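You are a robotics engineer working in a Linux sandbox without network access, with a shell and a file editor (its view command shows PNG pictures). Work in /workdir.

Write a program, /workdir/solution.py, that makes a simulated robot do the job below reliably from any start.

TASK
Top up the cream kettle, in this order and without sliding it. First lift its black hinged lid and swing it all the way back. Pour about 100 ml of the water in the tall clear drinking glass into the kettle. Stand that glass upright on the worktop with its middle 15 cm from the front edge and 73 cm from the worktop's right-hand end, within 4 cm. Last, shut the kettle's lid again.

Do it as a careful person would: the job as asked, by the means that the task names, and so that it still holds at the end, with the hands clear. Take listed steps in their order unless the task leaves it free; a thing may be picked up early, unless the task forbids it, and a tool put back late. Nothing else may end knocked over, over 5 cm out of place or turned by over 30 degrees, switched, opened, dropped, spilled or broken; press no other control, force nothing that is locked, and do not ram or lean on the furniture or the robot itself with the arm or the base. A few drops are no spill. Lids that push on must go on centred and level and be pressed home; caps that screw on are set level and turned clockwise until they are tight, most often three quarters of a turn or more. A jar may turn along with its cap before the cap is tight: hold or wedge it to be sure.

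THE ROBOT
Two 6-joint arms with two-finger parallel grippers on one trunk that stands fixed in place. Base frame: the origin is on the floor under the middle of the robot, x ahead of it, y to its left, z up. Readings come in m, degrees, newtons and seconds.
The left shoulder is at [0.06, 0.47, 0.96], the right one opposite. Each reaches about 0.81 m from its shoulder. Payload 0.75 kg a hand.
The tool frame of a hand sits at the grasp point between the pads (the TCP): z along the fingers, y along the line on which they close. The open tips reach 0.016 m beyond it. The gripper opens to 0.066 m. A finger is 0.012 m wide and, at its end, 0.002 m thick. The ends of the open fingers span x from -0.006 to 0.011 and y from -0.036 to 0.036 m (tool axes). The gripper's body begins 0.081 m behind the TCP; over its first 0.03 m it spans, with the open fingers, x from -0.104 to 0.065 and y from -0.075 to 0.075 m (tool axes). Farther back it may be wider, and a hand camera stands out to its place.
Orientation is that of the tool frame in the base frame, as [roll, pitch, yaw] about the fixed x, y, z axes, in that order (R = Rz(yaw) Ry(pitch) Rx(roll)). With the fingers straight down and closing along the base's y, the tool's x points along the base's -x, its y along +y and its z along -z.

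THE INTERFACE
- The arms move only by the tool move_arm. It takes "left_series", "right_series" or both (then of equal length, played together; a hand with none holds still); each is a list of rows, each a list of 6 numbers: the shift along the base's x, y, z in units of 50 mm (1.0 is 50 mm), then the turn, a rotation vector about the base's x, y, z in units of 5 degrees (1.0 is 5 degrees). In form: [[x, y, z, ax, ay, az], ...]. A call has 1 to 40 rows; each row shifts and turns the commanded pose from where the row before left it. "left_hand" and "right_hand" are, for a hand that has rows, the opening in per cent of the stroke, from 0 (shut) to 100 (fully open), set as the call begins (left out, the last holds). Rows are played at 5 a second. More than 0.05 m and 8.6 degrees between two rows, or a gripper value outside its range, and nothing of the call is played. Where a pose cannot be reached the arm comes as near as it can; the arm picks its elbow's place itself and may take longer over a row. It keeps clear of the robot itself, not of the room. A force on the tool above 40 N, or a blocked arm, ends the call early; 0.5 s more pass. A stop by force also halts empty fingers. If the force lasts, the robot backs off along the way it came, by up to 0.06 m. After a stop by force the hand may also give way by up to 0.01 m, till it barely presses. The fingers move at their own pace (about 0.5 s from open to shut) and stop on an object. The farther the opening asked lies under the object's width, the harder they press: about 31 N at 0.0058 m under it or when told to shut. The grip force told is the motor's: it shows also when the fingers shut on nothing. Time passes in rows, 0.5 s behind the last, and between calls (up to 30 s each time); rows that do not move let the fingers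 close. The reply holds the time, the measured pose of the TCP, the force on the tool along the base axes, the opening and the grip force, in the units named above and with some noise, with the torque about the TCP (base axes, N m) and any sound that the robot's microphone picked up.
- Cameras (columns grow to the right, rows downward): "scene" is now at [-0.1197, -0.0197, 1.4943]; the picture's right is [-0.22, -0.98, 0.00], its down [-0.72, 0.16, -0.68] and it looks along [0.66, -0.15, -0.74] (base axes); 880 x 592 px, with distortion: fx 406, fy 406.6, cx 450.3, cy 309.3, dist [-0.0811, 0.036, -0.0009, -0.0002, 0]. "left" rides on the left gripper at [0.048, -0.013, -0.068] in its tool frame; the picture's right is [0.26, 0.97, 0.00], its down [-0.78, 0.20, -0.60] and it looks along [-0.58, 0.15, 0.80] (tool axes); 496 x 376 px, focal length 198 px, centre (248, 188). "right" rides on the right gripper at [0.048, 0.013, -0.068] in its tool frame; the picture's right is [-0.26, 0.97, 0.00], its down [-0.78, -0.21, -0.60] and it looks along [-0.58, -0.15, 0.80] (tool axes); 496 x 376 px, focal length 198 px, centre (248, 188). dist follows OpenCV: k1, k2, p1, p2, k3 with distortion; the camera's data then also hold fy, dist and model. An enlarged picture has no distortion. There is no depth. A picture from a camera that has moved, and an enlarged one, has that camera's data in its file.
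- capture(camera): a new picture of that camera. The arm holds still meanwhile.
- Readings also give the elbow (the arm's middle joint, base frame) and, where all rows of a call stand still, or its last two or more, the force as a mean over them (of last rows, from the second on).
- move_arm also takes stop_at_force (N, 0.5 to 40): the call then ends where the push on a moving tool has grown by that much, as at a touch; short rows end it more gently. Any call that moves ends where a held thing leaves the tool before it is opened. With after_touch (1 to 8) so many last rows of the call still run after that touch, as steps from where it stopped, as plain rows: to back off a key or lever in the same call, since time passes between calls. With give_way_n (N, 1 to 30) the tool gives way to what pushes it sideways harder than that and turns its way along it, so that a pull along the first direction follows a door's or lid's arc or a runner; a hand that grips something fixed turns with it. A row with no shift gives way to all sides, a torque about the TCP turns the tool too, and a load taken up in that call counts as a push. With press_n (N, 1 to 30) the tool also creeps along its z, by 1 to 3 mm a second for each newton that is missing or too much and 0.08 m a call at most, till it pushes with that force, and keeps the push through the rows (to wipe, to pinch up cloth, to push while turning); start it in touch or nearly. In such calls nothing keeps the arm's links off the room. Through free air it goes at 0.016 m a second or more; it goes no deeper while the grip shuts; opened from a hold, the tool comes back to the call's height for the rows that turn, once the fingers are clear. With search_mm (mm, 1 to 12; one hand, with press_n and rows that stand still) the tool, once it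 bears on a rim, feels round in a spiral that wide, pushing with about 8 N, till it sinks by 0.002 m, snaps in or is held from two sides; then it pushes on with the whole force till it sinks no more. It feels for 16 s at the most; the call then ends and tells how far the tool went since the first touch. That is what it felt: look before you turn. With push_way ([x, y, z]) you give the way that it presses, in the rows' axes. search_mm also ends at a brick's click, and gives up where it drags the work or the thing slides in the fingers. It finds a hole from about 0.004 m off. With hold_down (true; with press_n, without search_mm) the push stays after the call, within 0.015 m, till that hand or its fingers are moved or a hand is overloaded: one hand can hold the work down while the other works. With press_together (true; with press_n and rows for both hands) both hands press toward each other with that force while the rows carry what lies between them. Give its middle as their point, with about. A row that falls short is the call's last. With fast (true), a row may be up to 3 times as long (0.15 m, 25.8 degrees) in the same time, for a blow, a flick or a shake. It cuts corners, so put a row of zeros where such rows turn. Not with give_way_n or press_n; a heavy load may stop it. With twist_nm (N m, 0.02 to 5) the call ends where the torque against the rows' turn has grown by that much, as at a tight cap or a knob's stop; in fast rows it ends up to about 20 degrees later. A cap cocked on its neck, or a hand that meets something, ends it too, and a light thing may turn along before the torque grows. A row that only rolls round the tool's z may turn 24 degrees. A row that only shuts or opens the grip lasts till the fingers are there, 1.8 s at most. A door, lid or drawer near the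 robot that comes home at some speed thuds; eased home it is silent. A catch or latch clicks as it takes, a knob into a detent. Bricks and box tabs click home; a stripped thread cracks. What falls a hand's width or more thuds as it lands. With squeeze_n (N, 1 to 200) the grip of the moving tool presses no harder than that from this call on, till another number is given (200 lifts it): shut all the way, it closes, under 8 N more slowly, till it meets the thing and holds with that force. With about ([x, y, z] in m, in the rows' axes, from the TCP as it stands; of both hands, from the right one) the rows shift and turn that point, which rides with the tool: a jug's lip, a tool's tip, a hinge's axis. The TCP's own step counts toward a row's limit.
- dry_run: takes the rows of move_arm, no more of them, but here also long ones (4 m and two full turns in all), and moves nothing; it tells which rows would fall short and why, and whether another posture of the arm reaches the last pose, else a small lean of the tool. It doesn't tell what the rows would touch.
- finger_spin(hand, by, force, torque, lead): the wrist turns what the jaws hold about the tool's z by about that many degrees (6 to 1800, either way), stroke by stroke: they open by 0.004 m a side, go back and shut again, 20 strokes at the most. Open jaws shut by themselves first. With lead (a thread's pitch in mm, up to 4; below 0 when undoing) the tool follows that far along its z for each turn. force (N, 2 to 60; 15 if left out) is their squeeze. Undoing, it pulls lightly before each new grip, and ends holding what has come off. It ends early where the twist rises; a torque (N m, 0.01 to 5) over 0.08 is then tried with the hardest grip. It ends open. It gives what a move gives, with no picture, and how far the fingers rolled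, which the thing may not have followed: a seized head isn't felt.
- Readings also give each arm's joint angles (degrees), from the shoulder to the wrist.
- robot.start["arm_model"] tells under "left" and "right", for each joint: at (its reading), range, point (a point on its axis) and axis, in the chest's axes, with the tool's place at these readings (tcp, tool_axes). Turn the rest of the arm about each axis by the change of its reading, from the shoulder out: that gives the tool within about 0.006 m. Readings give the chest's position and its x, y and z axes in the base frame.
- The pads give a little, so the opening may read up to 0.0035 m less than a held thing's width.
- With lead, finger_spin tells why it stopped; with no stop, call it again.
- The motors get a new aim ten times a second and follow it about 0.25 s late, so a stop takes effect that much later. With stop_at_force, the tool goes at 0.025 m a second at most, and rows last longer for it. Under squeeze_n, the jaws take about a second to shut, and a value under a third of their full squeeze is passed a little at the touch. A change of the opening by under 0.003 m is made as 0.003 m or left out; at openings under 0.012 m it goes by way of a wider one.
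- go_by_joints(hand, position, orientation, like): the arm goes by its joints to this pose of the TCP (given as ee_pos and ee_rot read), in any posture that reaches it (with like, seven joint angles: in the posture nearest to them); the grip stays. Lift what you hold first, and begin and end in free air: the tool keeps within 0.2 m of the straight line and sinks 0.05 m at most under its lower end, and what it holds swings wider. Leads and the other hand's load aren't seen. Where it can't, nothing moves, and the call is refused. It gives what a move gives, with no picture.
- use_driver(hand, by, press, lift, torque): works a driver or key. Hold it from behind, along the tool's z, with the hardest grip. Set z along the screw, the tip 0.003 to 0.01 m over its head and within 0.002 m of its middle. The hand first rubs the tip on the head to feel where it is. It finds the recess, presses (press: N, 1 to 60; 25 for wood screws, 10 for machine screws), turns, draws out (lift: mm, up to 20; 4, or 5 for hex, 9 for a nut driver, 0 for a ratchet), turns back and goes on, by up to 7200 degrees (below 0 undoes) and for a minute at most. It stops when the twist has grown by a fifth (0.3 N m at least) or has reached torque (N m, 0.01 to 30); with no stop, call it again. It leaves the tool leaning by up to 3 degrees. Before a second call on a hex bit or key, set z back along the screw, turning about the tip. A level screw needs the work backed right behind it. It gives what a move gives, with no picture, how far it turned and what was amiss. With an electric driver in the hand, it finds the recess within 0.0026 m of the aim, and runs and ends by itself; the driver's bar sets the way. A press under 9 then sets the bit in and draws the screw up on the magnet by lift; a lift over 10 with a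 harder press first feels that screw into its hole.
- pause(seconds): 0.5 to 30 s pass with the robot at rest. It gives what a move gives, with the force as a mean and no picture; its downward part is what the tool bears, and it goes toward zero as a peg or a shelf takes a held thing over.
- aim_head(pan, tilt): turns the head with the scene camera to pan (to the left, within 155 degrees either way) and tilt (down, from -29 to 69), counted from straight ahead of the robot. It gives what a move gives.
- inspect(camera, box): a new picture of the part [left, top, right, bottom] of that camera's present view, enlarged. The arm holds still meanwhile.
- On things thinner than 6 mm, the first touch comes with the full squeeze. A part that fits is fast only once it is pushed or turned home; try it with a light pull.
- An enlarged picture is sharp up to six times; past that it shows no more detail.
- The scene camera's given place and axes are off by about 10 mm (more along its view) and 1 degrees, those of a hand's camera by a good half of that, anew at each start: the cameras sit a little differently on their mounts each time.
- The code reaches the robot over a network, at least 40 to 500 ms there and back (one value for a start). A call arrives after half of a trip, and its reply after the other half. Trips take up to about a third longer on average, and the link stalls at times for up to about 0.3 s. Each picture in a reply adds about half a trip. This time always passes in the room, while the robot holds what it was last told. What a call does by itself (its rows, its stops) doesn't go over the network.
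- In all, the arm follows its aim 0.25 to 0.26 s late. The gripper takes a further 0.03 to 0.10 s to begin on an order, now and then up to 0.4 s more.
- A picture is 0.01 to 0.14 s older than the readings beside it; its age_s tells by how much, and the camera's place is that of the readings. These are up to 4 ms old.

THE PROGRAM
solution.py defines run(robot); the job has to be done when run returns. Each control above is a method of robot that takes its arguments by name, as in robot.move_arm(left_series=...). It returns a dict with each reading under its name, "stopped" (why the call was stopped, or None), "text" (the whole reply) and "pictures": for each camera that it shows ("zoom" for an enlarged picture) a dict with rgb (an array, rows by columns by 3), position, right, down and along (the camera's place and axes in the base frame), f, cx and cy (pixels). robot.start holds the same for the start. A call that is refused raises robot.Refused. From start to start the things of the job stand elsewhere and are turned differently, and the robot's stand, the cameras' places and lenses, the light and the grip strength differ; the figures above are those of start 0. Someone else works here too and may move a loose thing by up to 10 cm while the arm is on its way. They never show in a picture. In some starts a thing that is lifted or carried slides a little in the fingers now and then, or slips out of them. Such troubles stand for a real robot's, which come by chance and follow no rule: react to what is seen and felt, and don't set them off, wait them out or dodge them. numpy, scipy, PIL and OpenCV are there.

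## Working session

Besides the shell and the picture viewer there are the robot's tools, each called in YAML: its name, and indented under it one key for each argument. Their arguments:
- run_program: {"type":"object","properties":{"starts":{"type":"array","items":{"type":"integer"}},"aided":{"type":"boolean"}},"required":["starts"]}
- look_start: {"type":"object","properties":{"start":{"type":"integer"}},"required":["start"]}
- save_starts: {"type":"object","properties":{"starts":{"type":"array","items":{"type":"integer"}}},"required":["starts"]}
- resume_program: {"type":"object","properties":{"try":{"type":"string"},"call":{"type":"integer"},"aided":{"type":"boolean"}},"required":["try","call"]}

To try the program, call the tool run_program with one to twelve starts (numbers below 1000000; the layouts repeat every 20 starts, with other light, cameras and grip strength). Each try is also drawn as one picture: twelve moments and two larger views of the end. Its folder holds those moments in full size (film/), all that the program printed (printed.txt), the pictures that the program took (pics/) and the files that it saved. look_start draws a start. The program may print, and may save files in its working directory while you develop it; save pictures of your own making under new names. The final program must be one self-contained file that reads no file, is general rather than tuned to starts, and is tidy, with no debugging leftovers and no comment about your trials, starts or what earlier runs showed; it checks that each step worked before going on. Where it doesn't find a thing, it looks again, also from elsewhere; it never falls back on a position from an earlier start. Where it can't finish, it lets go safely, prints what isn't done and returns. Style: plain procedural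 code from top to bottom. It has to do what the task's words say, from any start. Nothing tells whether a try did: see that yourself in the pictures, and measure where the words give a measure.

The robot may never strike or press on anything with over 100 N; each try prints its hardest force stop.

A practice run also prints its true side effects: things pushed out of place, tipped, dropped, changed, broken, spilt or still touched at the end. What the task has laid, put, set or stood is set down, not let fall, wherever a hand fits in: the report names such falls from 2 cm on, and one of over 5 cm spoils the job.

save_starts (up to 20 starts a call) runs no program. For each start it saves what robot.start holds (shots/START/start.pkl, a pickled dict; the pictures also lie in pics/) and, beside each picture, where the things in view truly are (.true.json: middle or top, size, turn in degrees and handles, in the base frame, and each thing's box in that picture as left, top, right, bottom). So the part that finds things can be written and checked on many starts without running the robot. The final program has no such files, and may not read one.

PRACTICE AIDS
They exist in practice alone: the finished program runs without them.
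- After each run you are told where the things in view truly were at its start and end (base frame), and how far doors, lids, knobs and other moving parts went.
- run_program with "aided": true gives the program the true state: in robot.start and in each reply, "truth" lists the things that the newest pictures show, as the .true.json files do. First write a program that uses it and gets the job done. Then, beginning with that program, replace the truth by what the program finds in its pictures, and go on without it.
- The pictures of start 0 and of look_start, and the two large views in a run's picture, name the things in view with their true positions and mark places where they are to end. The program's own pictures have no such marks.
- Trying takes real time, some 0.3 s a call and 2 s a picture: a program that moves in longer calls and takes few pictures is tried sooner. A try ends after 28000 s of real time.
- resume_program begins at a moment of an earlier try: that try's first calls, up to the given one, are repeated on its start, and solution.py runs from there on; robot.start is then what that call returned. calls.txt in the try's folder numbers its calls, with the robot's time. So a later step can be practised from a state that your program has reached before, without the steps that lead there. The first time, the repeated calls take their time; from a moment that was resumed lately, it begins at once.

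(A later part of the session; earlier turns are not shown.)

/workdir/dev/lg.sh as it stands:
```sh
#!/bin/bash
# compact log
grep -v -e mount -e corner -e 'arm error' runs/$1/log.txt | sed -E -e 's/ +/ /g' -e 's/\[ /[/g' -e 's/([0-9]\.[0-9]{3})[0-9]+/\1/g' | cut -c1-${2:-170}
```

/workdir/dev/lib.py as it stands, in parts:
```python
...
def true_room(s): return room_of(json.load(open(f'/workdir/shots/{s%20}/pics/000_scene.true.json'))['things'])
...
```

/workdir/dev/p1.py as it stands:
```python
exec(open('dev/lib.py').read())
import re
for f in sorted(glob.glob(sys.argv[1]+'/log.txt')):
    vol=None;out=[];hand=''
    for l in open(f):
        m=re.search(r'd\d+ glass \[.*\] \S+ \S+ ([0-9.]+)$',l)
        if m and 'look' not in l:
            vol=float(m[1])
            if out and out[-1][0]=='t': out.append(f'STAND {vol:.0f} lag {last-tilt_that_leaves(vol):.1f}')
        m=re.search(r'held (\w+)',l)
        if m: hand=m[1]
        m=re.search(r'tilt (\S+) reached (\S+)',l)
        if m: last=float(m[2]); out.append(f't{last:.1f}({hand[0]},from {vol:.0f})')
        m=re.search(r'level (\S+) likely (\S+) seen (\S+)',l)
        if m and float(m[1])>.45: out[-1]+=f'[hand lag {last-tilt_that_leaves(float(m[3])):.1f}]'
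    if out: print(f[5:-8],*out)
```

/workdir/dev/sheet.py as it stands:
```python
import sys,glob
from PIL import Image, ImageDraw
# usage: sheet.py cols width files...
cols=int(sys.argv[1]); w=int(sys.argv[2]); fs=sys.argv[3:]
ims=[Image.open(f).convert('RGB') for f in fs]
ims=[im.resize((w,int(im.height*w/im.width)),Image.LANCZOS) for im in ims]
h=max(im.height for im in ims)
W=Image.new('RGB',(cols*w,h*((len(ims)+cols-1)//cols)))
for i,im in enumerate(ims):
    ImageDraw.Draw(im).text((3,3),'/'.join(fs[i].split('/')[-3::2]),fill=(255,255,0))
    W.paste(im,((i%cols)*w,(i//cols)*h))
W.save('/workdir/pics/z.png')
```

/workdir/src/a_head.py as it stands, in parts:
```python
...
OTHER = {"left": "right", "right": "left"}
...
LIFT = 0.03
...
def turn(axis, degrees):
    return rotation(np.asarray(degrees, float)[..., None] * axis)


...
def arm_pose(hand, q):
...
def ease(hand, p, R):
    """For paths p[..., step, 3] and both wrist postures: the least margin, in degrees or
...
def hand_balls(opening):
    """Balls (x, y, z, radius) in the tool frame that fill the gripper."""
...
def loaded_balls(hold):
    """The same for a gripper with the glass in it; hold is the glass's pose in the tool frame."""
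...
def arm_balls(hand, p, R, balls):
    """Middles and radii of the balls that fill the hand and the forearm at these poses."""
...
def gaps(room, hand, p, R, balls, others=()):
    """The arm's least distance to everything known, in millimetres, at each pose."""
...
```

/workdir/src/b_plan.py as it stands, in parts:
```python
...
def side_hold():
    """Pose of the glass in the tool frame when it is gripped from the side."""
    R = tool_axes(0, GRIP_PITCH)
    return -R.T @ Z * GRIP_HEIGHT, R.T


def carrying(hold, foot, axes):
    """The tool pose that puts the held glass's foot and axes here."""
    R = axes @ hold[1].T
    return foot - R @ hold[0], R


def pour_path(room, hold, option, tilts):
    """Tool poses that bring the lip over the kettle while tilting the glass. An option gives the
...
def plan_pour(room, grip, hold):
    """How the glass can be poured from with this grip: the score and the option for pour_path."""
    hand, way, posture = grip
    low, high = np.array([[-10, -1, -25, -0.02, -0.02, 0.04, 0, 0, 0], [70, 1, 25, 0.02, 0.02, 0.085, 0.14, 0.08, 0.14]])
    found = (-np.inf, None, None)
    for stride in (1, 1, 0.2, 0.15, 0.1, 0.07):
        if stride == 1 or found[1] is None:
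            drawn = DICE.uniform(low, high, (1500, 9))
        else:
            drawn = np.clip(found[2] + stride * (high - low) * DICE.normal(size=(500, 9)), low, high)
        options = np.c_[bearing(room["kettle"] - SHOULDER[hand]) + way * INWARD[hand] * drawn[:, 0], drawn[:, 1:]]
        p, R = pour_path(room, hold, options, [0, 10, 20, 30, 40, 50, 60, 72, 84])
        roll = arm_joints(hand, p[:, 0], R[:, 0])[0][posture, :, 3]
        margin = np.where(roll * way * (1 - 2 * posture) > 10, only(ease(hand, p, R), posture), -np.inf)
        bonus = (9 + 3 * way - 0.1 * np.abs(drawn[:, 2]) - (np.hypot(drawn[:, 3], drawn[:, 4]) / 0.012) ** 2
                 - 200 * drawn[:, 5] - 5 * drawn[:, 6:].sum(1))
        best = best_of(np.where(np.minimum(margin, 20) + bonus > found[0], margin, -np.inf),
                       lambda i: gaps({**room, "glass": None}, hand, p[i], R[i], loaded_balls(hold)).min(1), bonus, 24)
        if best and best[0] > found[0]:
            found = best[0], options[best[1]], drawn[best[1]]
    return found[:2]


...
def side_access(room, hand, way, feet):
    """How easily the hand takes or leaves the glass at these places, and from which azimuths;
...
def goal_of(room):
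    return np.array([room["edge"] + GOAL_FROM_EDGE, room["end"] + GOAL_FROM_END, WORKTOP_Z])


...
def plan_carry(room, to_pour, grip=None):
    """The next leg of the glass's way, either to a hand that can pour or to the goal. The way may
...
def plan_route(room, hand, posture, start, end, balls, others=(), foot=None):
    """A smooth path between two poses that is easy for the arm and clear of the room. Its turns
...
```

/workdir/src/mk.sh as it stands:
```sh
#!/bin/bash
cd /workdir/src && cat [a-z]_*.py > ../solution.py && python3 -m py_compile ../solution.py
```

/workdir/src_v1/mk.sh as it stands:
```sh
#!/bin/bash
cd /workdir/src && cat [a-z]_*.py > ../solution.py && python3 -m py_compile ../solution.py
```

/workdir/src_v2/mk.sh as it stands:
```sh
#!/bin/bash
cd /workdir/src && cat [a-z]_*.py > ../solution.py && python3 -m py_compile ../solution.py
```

```bash
cd /workdir && cat > dev/t_route.py <<'EOF'
exec(open('/workdir/dev/lib.py').read())
_d=dbg; dbg=lambda *a,**k:None
def az(room,g,foot): return side_access(room,*g[:2],foot[None])[1][g[2],0]
def route(room,g,a,b):
    h=side_hold(); t=time.time(); oth=OTHER[g[0]]
    others=list(zip(*arm_balls(oth,*arm_pose(oth,np.array([5,-40,110,0,100,0.])),hand_balls(.066))))
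    r={**room,'glass':None}
    p,R=plan_route(r,g[0],g[2],a,b,loaded_balls(h),others,h[0]); f=p+R@h[0]; ds=np.linalg.norm(np.diff(p,axis=0),axis=1)
    hi=f[1:,2]-.91>.05; off=f[1:,0]<room['edge']+.02
    return f'L{ds.sum()*100:.0f} high{ds[hi].sum()*100:.0f} off{ds[off].sum()*100:.0f} zmax{(f[:,2].max()-.91)*100:.0f} gap{gaps(r,g[0],p,R,loaded_balls(h)).min():.0f} ease{ease(g[0],p,R)[g[2]]:.0f} t{time.time()-t:.1f}'
for s in (range(20) if len(sys.argv)<2 else map(int,sys.argv[1:])):
    room={**true_room(s),'lid':82,'eye':np.array([-.12,-.02,1.49])}; room['stood']=room['glass']
    out=[f"{s} k{(room['kettle']-[room['edge'],0,0])[0]:.2f} {int(room['yaw'])}"]
    to_pour=True; h=side_hold()
    for _ in range(5):
        g,foot=plan_carry(room,to_pour); a=carrying(h,room['glass']+Z*LIFT,turn(Z,az(room,g,room['glass'])))
        if foot is None:
            sc,opt=plan_pour(room,g,h); b=[x[0] for x in pour_path(room,h,opt,[0])]; out.append(f'{g[0][0]}{g[1]} POUR '+route(room,g,a,b)); a=b
            to_pour=False; g,foot=plan_carry(room,False,g)
        out.append(f'{g[0][0]}{g[1]} '+route(room,g,a,carrying(h,foot+Z*LIFT,turn(Z,az(room,g,foot)))))
        room['stood']=room['glass']=foot
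        if np.linalg.norm(foot-goal_of(room))<.01: break
    print(' | '.join(out),flush=True)
EOF
python3 dev/t_route.py 0 1 2 3 4 5 6 7 8 9 > /tmp/a.txt & python3 dev/t_route.py 10 11 12 13 14 15 16 17 18 19 > /tmp/b.txt; wait; cat /tmp/a.txt /tmp/b.txt
```

```text
0 k0.15 68 | r1 POUR L30 high19 off0 zmax18 gap25 ease36 t1.0 | r1 L37 high32 off28 zmax18 gap25 ease20 t1.0 | l1 L10 high0 off0 zmax3 gap41 ease48 t0.1
1 k0.19 -70 | r-1 L47 high0 off0 zmax3 gap40 ease34 t1.2 | l1 POUR L25 high21 off0 zmax25 gap40 ease36 t0.1 | l1 L32 high23 off0 zmax25 gap40 ease36 t0.5
2 k0.18 -24 | r1 POUR L42 high19 off0 zmax20 gap40 ease27 t0.5 | r1 L29 high15 off0 zmax20 gap41 ease25 t0.3 | l-1 L47 high0 off8 zmax3 gap36 ease22 t1.1
3 k0.16 -165 | r1 POUR L32 high12 off0 zmax15 gap24 ease21 t0.4 | r1 L31 high13 off0 zmax15 gap24 ease21 t0.4 | r-1 L60 high5 off34 zmax5 gap40 ease30 t1.4 | l1 L8 high0 off0 zmax3 gap41 ease55 t0.1
4 k0.12 27 | r1 POUR L29 high19 off17 zmax19 gap40 ease33 t0.5 | r1 L29 high20 off16 zmax19 gap40 ease38 t0.5 | r-1 L44 high0 off27 zmax4 gap35 ease32 t1.3 | l1 L11 high0 off0 zmax3 gap41 ease53 t0.0
5 k0.17 -107 | r-1 L55 high17 off28 zmax7 gap39 ease35 t1.8 | l1 POUR L31 high16 off0 zmax19 gap31 ease22 t0.8 | l1 L23 high17 off0 zmax19 gap31 ease22 t0.5
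6 k0.13 21 | r1 POUR L40 high24 off21 zmax23 gap38 ease24 t0.9 | r1 L38 high28 off12 zmax23 gap38 ease24 t0.9 | r-1 L53 high0 off25 zmax4 gap38 ease24 t1.7 | l1 L8 high0 off0 zmax3 gap41 ease55 t0.1
7 k0.09 92 | r1 POUR L27 high17 off0 zmax19 gap31 ease42 t0.5 | r1 L28 high16 off0 zmax19 gap31 ease42 t0.4 | r-1 L59 high0 off40 zmax3 gap29 ease26 t1.2 | l1 L8 high0 off0 zmax3 gap41 ease53 t0.1
8 k0.11 20 | r1 POUR L41 high26 off11 zmax25 gap40 ease31 t0.4 | r1 L38 high27 off13 zmax25 gap40 ease42 t0.5 | r-1 L67 high0 off34 zmax4 gap33 ease15 t2.6
9 k0.11 19 | r1 POUR L31 high22 off21 zmax19 gap41 ease28 t0.4 | r1 L31 high22 off20 zmax19 gap40 ease28 t0.4 | r-1 L61 high0 off33 zmax3 gap41 ease26 t2.8
10 k0.15 133 | r1 POUR L35 high22 off0 zmax23 gap40 ease38 t0.4 | r1 L35 high20 off0 zmax23 gap40 ease38 t0.8 | l-1 L56 high36 off32 zmax12 gap40 ease20 t1.2
11 k0.19 -104 | r-1 L49 high10 off13 zmax6 gap40 ease31 t1.4 | l1 POUR L34 high25 off0 zmax22 gap28 ease20 t1.0 | l1 L26 high23 off0 zmax21 gap28 ease20 t0.9
12 k0.15 79 | r1 POUR L37 high17 off10 zmax18 gap40 ease46 t0.6 | r1 L38 high16 off11 zmax18 gap40 ease29 t0.6 | r-1 L51 high0 off18 zmax3 gap41 ease38 t1.3 | l1 L13 high0 off0 zmax3 gap41 ease52 t0.2
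13 k0.21 -156 | r-1 L48 high0 off19 zmax3 gap40 ease22 t0.9 | l1 POUR L31 high18 off0 zmax19 gap40 ease43 t0.4 | l1 L25 high16 off0 zmax19 gap40 ease45 t0.4
14 k0.18 96 | r1 POUR L38 high21 off0 zmax23 gap40 ease45 t0.5 | r1 L23 high20 off0 zmax23 gap41 ease50 t0.3 | l-1 L43 high0 off0 zmax3 gap38 ease22 t1.1
15 k0.19 104 | r1 POUR L29 high22 off0 zmax25 gap40 ease32 t0.2 | r1 L29 high21 off0 zmax25 gap40 ease32 t0.4 | l-1 L45 high0 off0 zmax4 gap41 ease23 t1.3
16 k0.20 -142 | r-1 L49 high15 off23 zmax5 gap40 ease30 t1.3 | l1 POUR L28 high13 off0 zmax16 gap40 ease43 t0.4 | l1 L21 high12 off0 zmax16 gap40 ease43 t0.2
17 k0.21 135 | r1 POUR L24 high19 off0 zmax22 gap40 ease42 t0.1 | r1 L33 high19 off0 zmax22 gap40 ease42 t0.4 | l-1 L40 high0 off0 zmax3 gap41 ease24 t0.7
18 k0.13 68 | r1 POUR L32 high17 off15 zmax18 gap29 ease29 t0.6 | r1 L21 high16 off13 zmax18 gap29 ease34 t0.5 | l-1 L48 high0 off25 zmax3 gap28 ease24 t1.2
19 k0.11 -95 | r-1 POUR L45 high30 off30 zmax22 gap35 ease26 t1.0 | r-1 L24 high20 off13 zmax22 gap35 ease23 t0.7 | l1 L10 high0 off0 zmax3 gap41 ease55 t0.1
```

```bash
cd /workdir && sed -i 's/- 200 \* drawn\[:, 5\] - 5 \* drawn\[:, 6:\].sum(1))/- 200 * drawn[:, 5] - drawn[:, 6:] @ [5, 5, 20])/' src/b_plan.py && grep -n "drawn\[:, 6:\]" src/b_plan.py && bash src/mk.sh && python3 -m pyflakes solution.py 2>&1 | head; python3 -c "import ast;ast.parse(open('solution.py').read())"
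```

```text
134:                 - 200 * drawn[:, 5] - drawn[:, 6:] @ [5, 5, 20])
python3.13: No module named pyflakes
```

run_program:
  starts: [88,89,90,91,92,93,94,95]

```text
start 88: the program ran to its end; ended at 343 s after 208 calls; force stops 0; side effects: none; picture: runs/022_start88/film.png
truly, at the start (base frame, m): kettle lid middle [0.407, -0.102, 1.109], turned to -0.0 degrees (shut 0.0, open 82.0); tall glass middle [0.474, -0.349, 0.985], turned 32.0 degrees; kettle middle [0.433, -0.093, 1.008], turned 20.0 degrees; deep worktop top [0.67, 0.07, 0.91], turned -90.0 degrees; dirty teaspoon middle [0.6, 0.29, 0.917], turned -78.0 degrees
truly, at the end (base frame, m): kettle lid middle [0.408, -0.103, 1.109], turned to -0.0 degrees (shut 0.0, open 82.0); tall glass middle [0.441, 0.101, 0.985], turned 79.0 degrees; kettle middle [0.434, -0.093, 1.008], turned 21.0 degrees; deep worktop top [0.67, 0.07, 0.91], turned -90.0 degrees
truly, parts that move: kettle lid turns from 0 (shut) to 82 (open) degrees: -0 at the start, -0 to 82 on the way, -0 at the end; tea drawer slides from 0 (shut) to 400 (open) mm: 0 at the start, 0 to 0 on the way, 0 at the end; kettle switch turns from 0 (shut) to 14 (open) degrees: 0 at the start, 0 to 0 on the way, 0 at the end
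Trying again: the glass has slid in the fingers.
Trying again: the glass has slid in the fingers.
Trying again: the right arm has no clear way.
Done: 98 ml poured.

start 89: the program ran to its end; ended at 243 s after 141 calls; force stops 0; side effects: none; picture: runs/022_start89/film.png
truly, at the start (base frame, m): kettle lid middle [0.352, -0.121, 1.109], turned to -0.0 degrees (shut 0.0, open 82.0); tall glass middle [0.337, -0.304, 0.985], turned 91.0 degrees; kettle middle [0.379, -0.113, 1.008], turned 19.0 degrees; deep worktop top [0.62, 0.12, 0.91], turned -90.0 degrees; dirty teaspoon middle [0.55, 0.34, 0.917], turned -78.0 degrees; dirty cereal bowl middle [0.652, 0.482, 0.95], turned -90.0 degrees; dirty side plate middle [0.655, 0.485, 0.92], turned -50.0 degrees; dish towel middle [0.645, -0.372, 0.914], its own corners [[0.511, -0.21, 0.913], [0.521, -0.544, 0.913], [0.779, -0.533, 0.913], [0.767, -0.199, 0.914]], 99% lying open; cutlery drawer middle [0.443, 0.534, 0.748], slid to 0.0 (shut 0.0, open 0.4); dirty mug middle [0.665, 0.325, 0.957], turned -140.0 degrees
truly, at the end (base frame, m): kettle lid middle [0.352, -0.122, 1.109], turned to -0.0 degrees (shut 0.0, open 82.0); tall glass middle [0.393, 0.152, 0.985], turned 119.0 degrees; kettle middle [0.379, -0.113, 1.008], turned 19.0 degrees; deep worktop top [0.62, 0.12, 0.91], turned -90.0 degrees
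truly, parts that move: kettle lid turns from 0 (shut) to 82 (open) degrees: -0 at the start, -0 to 82 on the way, -0 at the end; cutlery drawer slides from 0 (shut) to 400 (open) mm: 0 at the start, 0 to 0 on the way, 0 at the end; tea drawer slides from 0 (shut) to 400 (open) mm: 0 at the start, 0 to 0 on the way, 0 at the end; kettle switch turns from 0 (shut) to 14 (open) degrees: 0 at the start, 0 to 0 on the way, 0 at the end
Done: 99 ml poured.

start 90: the program ran to its end; ended at 299 s after 141 calls; force stops 0; side effects: none; picture: runs/022_start90/film.png
truly, at the start (base frame, m): kettle lid middle [0.39, -0.022, 1.109], turned to -0.0 degrees (shut 0.0, open 82.0); tall glass middle [0.356, -0.307, 0.985], turned -4.0 degrees; kettle middle [0.372, -0.001, 1.008], turned 133.0 degrees; deep worktop top [0.62, 0.17, 0.91], turned -90.0 degrees; dirty teaspoon middle [0.55, 0.39, 0.917], turned -78.0 degrees; dirty cereal bowl middle [0.652, 0.532, 0.95], turned -90.0 degrees; dirty side plate middle [0.655, 0.535, 0.92], turned -50.0 degrees; dirty mug middle [0.665, 0.375, 0.957], turned -140.0 degrees; dish towel middle [0.645, -0.322, 0.914], its own corners [[0.511, -0.16, 0.913], [0.521, -0.494, 0.913], [0.779, -0.483, 0.913], [0.767, -0.149, 0.914]], 99% lying open; cutlery drawer middle [0.443, 0.584, 0.748], slid to 0.0 (shut 0.0, open 0.4)
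truly, at the end (base frame, m): kettle lid middle [0.393, -0.021, 1.109], turned to -0.0 degrees (shut 0.0, open 82.0); tall glass middle [0.389, 0.197, 0.985], turned 66.0 degrees; kettle middle [0.374, 0.0, 1.008], turned 133.0 degrees; deep worktop top [0.62, 0.17, 0.91], turned -90.0 degrees; kettle switch middle [0.428, 0.084, 0.932], turned to 0.0 degrees (shut 0.0, open 14.0); dirty teaspoon middle [0.55, 0.39, 0.917], turned -78.0 degrees
truly, parts that move: kettle lid turns from 0 (shut) to 82 (open) degrees: -0 at the start, -0 to 82 on the way, -0 at the end; cutlery drawer slides from 0 (shut) to 400 (open) mm: 0 at the start, 0 to 0 on the way, 0 at the end; kettle switch turns from 0 (shut) to 14 (open) degrees: -0 at the start, -0 to -0 on the way, 0 at the end; tea drawer slides from 0 (shut) to 400 (open) mm: 0 at the start, 0 to 0 on the way, 0 at the end
Done: 108 ml poured.

start 91: the program ran to its end; ended at 279 s after 135 calls; force stops 0; side effects: none; picture: runs/022_start91/film.png
truly, at the start (base frame, m): kettle lid middle [0.429, 0.046, 1.109], turned to -0.0 degrees (shut 0.0, open 82.0); tall glass middle [0.396, -0.256, 0.985], turned 114.0 degrees; kettle middle [0.421, 0.019, 1.008], turned -104.0 degrees; deep worktop top [0.62, 0.17, 0.91], turned -90.0 degrees; dirty teaspoon middle [0.55, 0.39, 0.917], turned -78.0 degrees; dirty cereal bowl middle [0.652, 0.532, 0.95], turned -90.0 degrees; dirty side plate middle [0.655, 0.535, 0.92], turned -50.0 degrees; dirty mug middle [0.665, 0.375, 0.957], turned -140.0 degrees; dish towel middle [0.645, -0.322, 0.914], its own corners [[0.511, -0.16, 0.913], [0.521, -0.494, 0.913], [0.779, -0.483, 0.913], [0.767, -0.149, 0.914]], 99% lying open; cutlery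 drawer middle [0.443, 0.584, 0.748], slid to 0.0 (shut 0.0, open 0.4)
truly, at the end (base frame, m): kettle lid middle [0.428, 0.046, 1.109], turned to -0.0 degrees (shut 0.0, open 82.0); tall glass middle [0.393, 0.198, 0.985], turned 164.0 degrees; kettle middle [0.421, 0.019, 1.008], turned -105.0 degrees; deep worktop top [0.62, 0.17, 0.91], turned -90.0 degrees
truly, parts that move: kettle lid turns from 0 (shut) to 82 (open) degrees: -0 at the start, -0 to 82 on the way, -0 at the end; cutlery drawer slides from 0 (shut) to 400 (open) mm: 0 at the start, 0 to 0 on the way, 0 at the end; kettle switch turns from 0 (shut) to 14 (open) degrees: -0 at the start, -0 to -0 on the way, 0 at the end; tea drawer slides from 0 (shut) to 400 (open) mm: 0 at the start, 0 to 0 on the way, 0 at the end
Done: 107 ml poured.

start 92: the program ran to its end; ended at 356 s after 201 calls; force stops 0; side effects: none; picture: runs/022_start92/film.png
truly, at the start (base frame, m): kettle lid middle [0.486, -0.086, 1.109], turned to -0.0 degrees (shut 0.0, open 82.0); tall glass middle [0.527, -0.349, 0.985], turned 56.0 degrees; kettle middle [0.492, -0.058, 1.008], turned 79.0 degrees; deep worktop top [0.72, 0.12, 0.91], turned -90.0 degrees
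truly, at the end (base frame, m): kettle lid middle [0.488, -0.084, 1.109], turned to -0.0 degrees (shut 0.0, open 82.0); tall glass middle [0.489, 0.148, 0.985], turned 98.0 degrees; kettle middle [0.493, -0.057, 1.008], turned 80.0 degrees; deep worktop top [0.72, 0.12, 0.91], turned -90.0 degrees
truly, parts that move: kettle lid turns from 0 (shut) to 82 (open) degrees: -0 at the start, -0 to 82 on the way, -0 at the end; tea drawer slides from 0 (shut) to 400 (open) mm: 0 at the start, 0 to 0 on the way, 0 at the end; kettle switch turns from 0 (shut) to 14 (open) degrees: 0 at the start, 0 to 0 on the way, 0 at the end; kitchen scale tare button slides from 0 (shut) to 2 (open) mm: -0 at the start, -0 to -0 on the way, -0 at the end; cutlery drawer slides from 0 (shut) to 400 (open) mm: 0 at the start, 0 to 0 on the way, 0 at the end
Trying again: the glass has slid in the fingers.
Done: 109 ml poured.

start 93: the program ran to its end; ended at 305 s after 162 calls; force stops 0; side effects: none; picture: runs/022_start93/film.png
truly, at the start (base frame, m): kettle lid middle [0.451, 0.044, 1.109], turned to -0.0 degrees (shut 0.0, open 82.0); tall glass middle [0.413, -0.167, 0.985], turned 175.0 degrees; kettle middle [0.425, 0.033, 1.008], turned -156.0 degrees; deep worktop top [0.62, 0.17, 0.91], turned -90.0 degrees; dirty teaspoon middle [0.55, 0.39, 0.917], turned -78.0 degrees; dirty cereal bowl middle [0.652, 0.532, 0.95], turned -90.0 degrees; kettle switch middle [0.364, 0.112, 0.932], turned to -0.0 degrees (shut 0.0, open 14.0); dirty side plate middle [0.655, 0.535, 0.92], turned -50.0 degrees; dirty mug middle [0.665, 0.375, 0.957], turned -140.0 degrees; cutlery drawer middle [0.443, 0.584, 0.748], slid to 0.0 (shut 0.0, open 0.4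); dish towel middle [0.645, -0.322, 0.914], its own corners [[0.511, -0.16, 0.913], [0.521, -0.494, 0.913], [0.779, -0.483, 0.913], [0.767, -0.149, 0.914]], 99% lying open
truly, at the end (base frame, m): kettle lid middle [0.45, 0.045, 1.109], turned to -0.0 degrees (shut 0.0, open 82.0); tall glass middle [0.392, 0.202, 0.985], turned -177.0 degrees; kettle middle [0.424, 0.034, 1.008], turned -156.0 degrees; deep worktop top [0.62, 0.17, 0.91], turned -90.0 degrees; dirty cereal bowl middle [0.652, 0.532, 0.95], turned -90.0 degrees; dirty teaspoon middle [0.55, 0.39, 0.917], turned -78.0 degrees; dirty side plate middle [0.655, 0.535, 0.92], turned -50.0 degrees
truly, parts that move: kettle lid turns from 0 (shut) to 82 (open) degrees: -0 at the start, -0 to 82 on the way, -0 at the end; kettle switch turns from 0 (shut) to 14 (open) degrees: -0 at the start, -0 to -0 on the way, 0 at the end; cutlery drawer slides from 0 (shut) to 400 (open) mm: 0 at the start, 0 to 0 on the way, 0 at the end; tea drawer slides from 0 (shut) to 400 (open) mm: 0 at the start, 0 to 0 on the way, 0 at the end
Trying again: the glass has slid in the fingers.
Done: 115 ml poured.

start 94: the program ran to its end; ended at 244 s after 132 calls; force stops 0; side effects: none; picture: runs/022_start94/film.png
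truly, at the start (base frame, m): kettle lid middle [0.47, -0.05, 1.109], turned to -0.0 degrees (shut 0.0, open 82.0); tall glass middle [0.437, -0.324, 0.985], turned 154.0 degrees; kettle middle [0.468, -0.022, 1.008], turned 96.0 degrees; deep worktop top [0.67, 0.17, 0.91], turned -90.0 degrees; dirty teaspoon middle [0.6, 0.39, 0.917], turned -78.0 degrees
truly, at the end (base frame, m): kettle lid middle [0.472, -0.049, 1.109], turned to -0.0 degrees (shut 0.0, open 82.0); tall glass middle [0.445, 0.203, 0.985], turned -126.0 degrees; kettle middle [0.468, -0.021, 1.008], turned 98.0 degrees; deep worktop top [0.67, 0.17, 0.91], turned -90.0 degrees
truly, parts that move: kettle lid turns from 0 (shut) to 82 (open) degrees: -0 at the start, -0 to 82 on the way, -0 at the end; tea drawer slides from 0 (shut) to 400 (open) mm: 0 at the start, 0 to 0 on the way, 0 at the end; kettle switch turns from 0 (shut) to 14 (open) degrees: 0 at the start, 0 to 0 on the way, 0 at the end
Done: 108 ml poured.

start 95: the program ran to its end; ended at 235 s after 132 calls; force stops 0; side effects: none; picture: runs/022_start95/film.png
truly, at the start (base frame, m): kettle lid middle [0.529, -0.014, 1.109], turned to -0.0 degrees (shut 0.0, open 82.0); tall glass middle [0.431, -0.24, 0.985], turned -126.0 degrees; kettle middle [0.522, 0.013, 1.008], turned 104.0 degrees; deep worktop top [0.72, 0.17, 0.91], turned -90.0 degrees; dirty teaspoon middle [0.65, 0.39, 0.917], turned -78.0 degrees
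truly, at the end (base frame, m): kettle lid middle [0.53, -0.014, 1.109], turned to -0.0 degrees (shut 0.0, open 82.0); tall glass middle [0.494, 0.201, 0.985], turned -74.0 degrees; kettle middle [0.523, 0.013, 1.008], turned 106.0 degrees; deep worktop top [0.72, 0.17, 0.91], turned -90.0 degrees
truly, parts that move: kettle lid turns from 0 (shut) to 82 (open) degrees: -0 at the start, -0 to 82 on the way, -0 at the end; kettle switch turns from 0 (shut) to 14 (open) degrees: -0 at the start, -0 to -0 on the way, 0 at the end; tea drawer slides from 0 (shut) to 400 (open) mm: 0 at the start, 0 to 0 on the way, 0 at the end; kitchen scale tare button slides from 0 (shut) to 2 (open) mm: -0 at the start, -0 to -0 on the way, -0 at the end
Done: 107 ml poured.
```

```bash
cd /workdir; python3 dev/p1.py 'runs/022*'; for s in 88 92 93; do echo == $s; bash dev/lg.sh 022_start$s 130 | grep -E "in fingers|TROUBLE|tilt" | grep -B3 -A3 TROUBLE; done; cat runs/022*/log.txt | grep "in fingers" | awk '{print $6+$7}' | sort -n | awk '{a[NR]=$1} END{print NR, a[1],a[int(NR*.05)],a[int(NR*.1)],a[int(NR*.25)],a[int(NR*.5)],a[NR]}'
```

```text
022_start88 t76.4(r,from 199) STAND 101 lag 1.1
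022_start89 t78.7(r,from 181) STAND 85 lag 1.6
022_start90 t82.7(r,from 151) STAND 46 lag 1.1
022_start91 t82.7(l,from 146) STAND 41 lag 0.3
022_start92 t77.2(r,from 195) STAND 89 lag 0.5
022_start93 t83.2(l,from 142) STAND 26 lag -1.1
022_start94 t77.0(r,from 201) STAND 94 lag 0.8
022_start95 t77.6(r,from 191) STAND 82 lag 0.2
== 88
[80] d25 in fingers right 0.471 0.604 [0.449 -0.682 0.491 -0. 0.041 -0.166 0.181] 0.061
[104] d33 in fingers right 0.438 0.729 [0.663 1.316 -1.360 -0.000 0.067 0.146 0.241] 0.061
[108] d35 in fingers right 0.605 0.604 [-3.705 3.885 -24.227 0.000 -0.426 -1.887 -0.177] 0.061
[109] d36 TROUBLE the glass has slid in the fingers
[110] d37 in fingers right 0.605 0.583 [-0.043 -0.393 -0.470 0. 0.023 0.026 0.193] 0.061
[112] d38 in fingers right 0.703 0.458 [0.884 1.276 -33.696 -0.001 -0.653 1.191 0.226] 0.062
[113] d39 TROUBLE the glass has slid in the fingers
[114] d40 in fingers right 0.694 0.458 [-0.058 0.378 0.170 0. -0.014 0.002 -0.004] 0.062
[116] d41 in fingers right 0.8 0.438 [-0.709 0.783 0.794 0. 0.023 0.225 -0.149] 0.062
[140] d49 in fingers right 0.643 0.667 [-0.772 -0.251 0.396 0.000 0.079 -0.067 -0.312 ] 0.06
[143] d51 TROUBLE the right arm has no clear way
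[144] d52 in fingers right 0.567 0.708 [-0.512 0.287 1.693 -0.000 0.212 -0.19 -0.511] 0.06
[146] d53 in fingers right 0.733 0.854 [-1.011 0.862 0.213 0.000 -0.021 -0.218 0.186] 0.06
[172] d61 in fingers right 0.538 0.708 [1.346 -0.951 1.180 0.000 0.314 0.06 -0.186] 0.061
== 92
[65] d14 in fingers right 0.0 0.881 [-0.418 0.428 -0.584 0. 0.008 0.001 0.284] 0.061
[67] d15 in fingers right 0.25 0.542 [3.471 3.044 -56.111 0.000 3.167 5.534 0.202] 0.061
[69] d16 in fingers right 0.447 0.521 [-5.027 4.001 -66.548 -0.000 5.08 2.005 -0.159 ] 0.061
[70] d17 TROUBLE the glass has slid in the fingers
[71] d18 in fingers right 0.432 0.521 [0.614 0.344 -0.764 -0. -0.000 -0.120 -0.471] 0.061
[73] d19 in fingers right 0.472 0.5 [0.187 1.002 1.012 -0. 0.016 -0.063 0.119] 0.061
[95] d27 in fingers right 0.405 0.542 [-1.361 4.134 -62.678 -0.000 5.677 4.710 0.228] 0.061
== 93
[105] d34 in fingers left 0.704 0.542 [0.848 -0.444 -1.124 0.000 0.406 -0.082 1.189 ] 0.061
[107] d35 in fingers left 0.4 0.521 [-0.268 0.163 -0.786 0. 0.125 0.037 0.339 ] 0.06
[109] d36 in fingers left 0.292 0.625 [-2.688 -17.567 -24.554 0.000 2.896 -1.206 -0.094] 0.061
[110] d37 TROUBLE the glass has slid in the fingers
[111] d38 in fingers left 0.292 0.646 [-0.376 0.098 -0.136 -0.000 -0.008 0.041 -0.092] 0.061
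[113] d39 in fingers left 0.229 0.5 [-1.014 -1.669 -1.315 0.000 0.355 -0.596 -0.184] 0.06
[136] d47 in fingers left 0.696 0.625 [-1.099 -0.190 0.580 -0.000 0.391 -0.161 0.633] 0.06
141 0.458 0.729 0.792 0.921 1.119 1.632
```

```bash
cd /workdir && python3 dev/sheet.py 4 450 runs/022_start88/d{33,35,38,41}*.jpg runs/022_start92/d{14,15,16,19}*.jpg runs/022_start93/d{34,35,36,39}*.jpg
```

```text
(no output)
```

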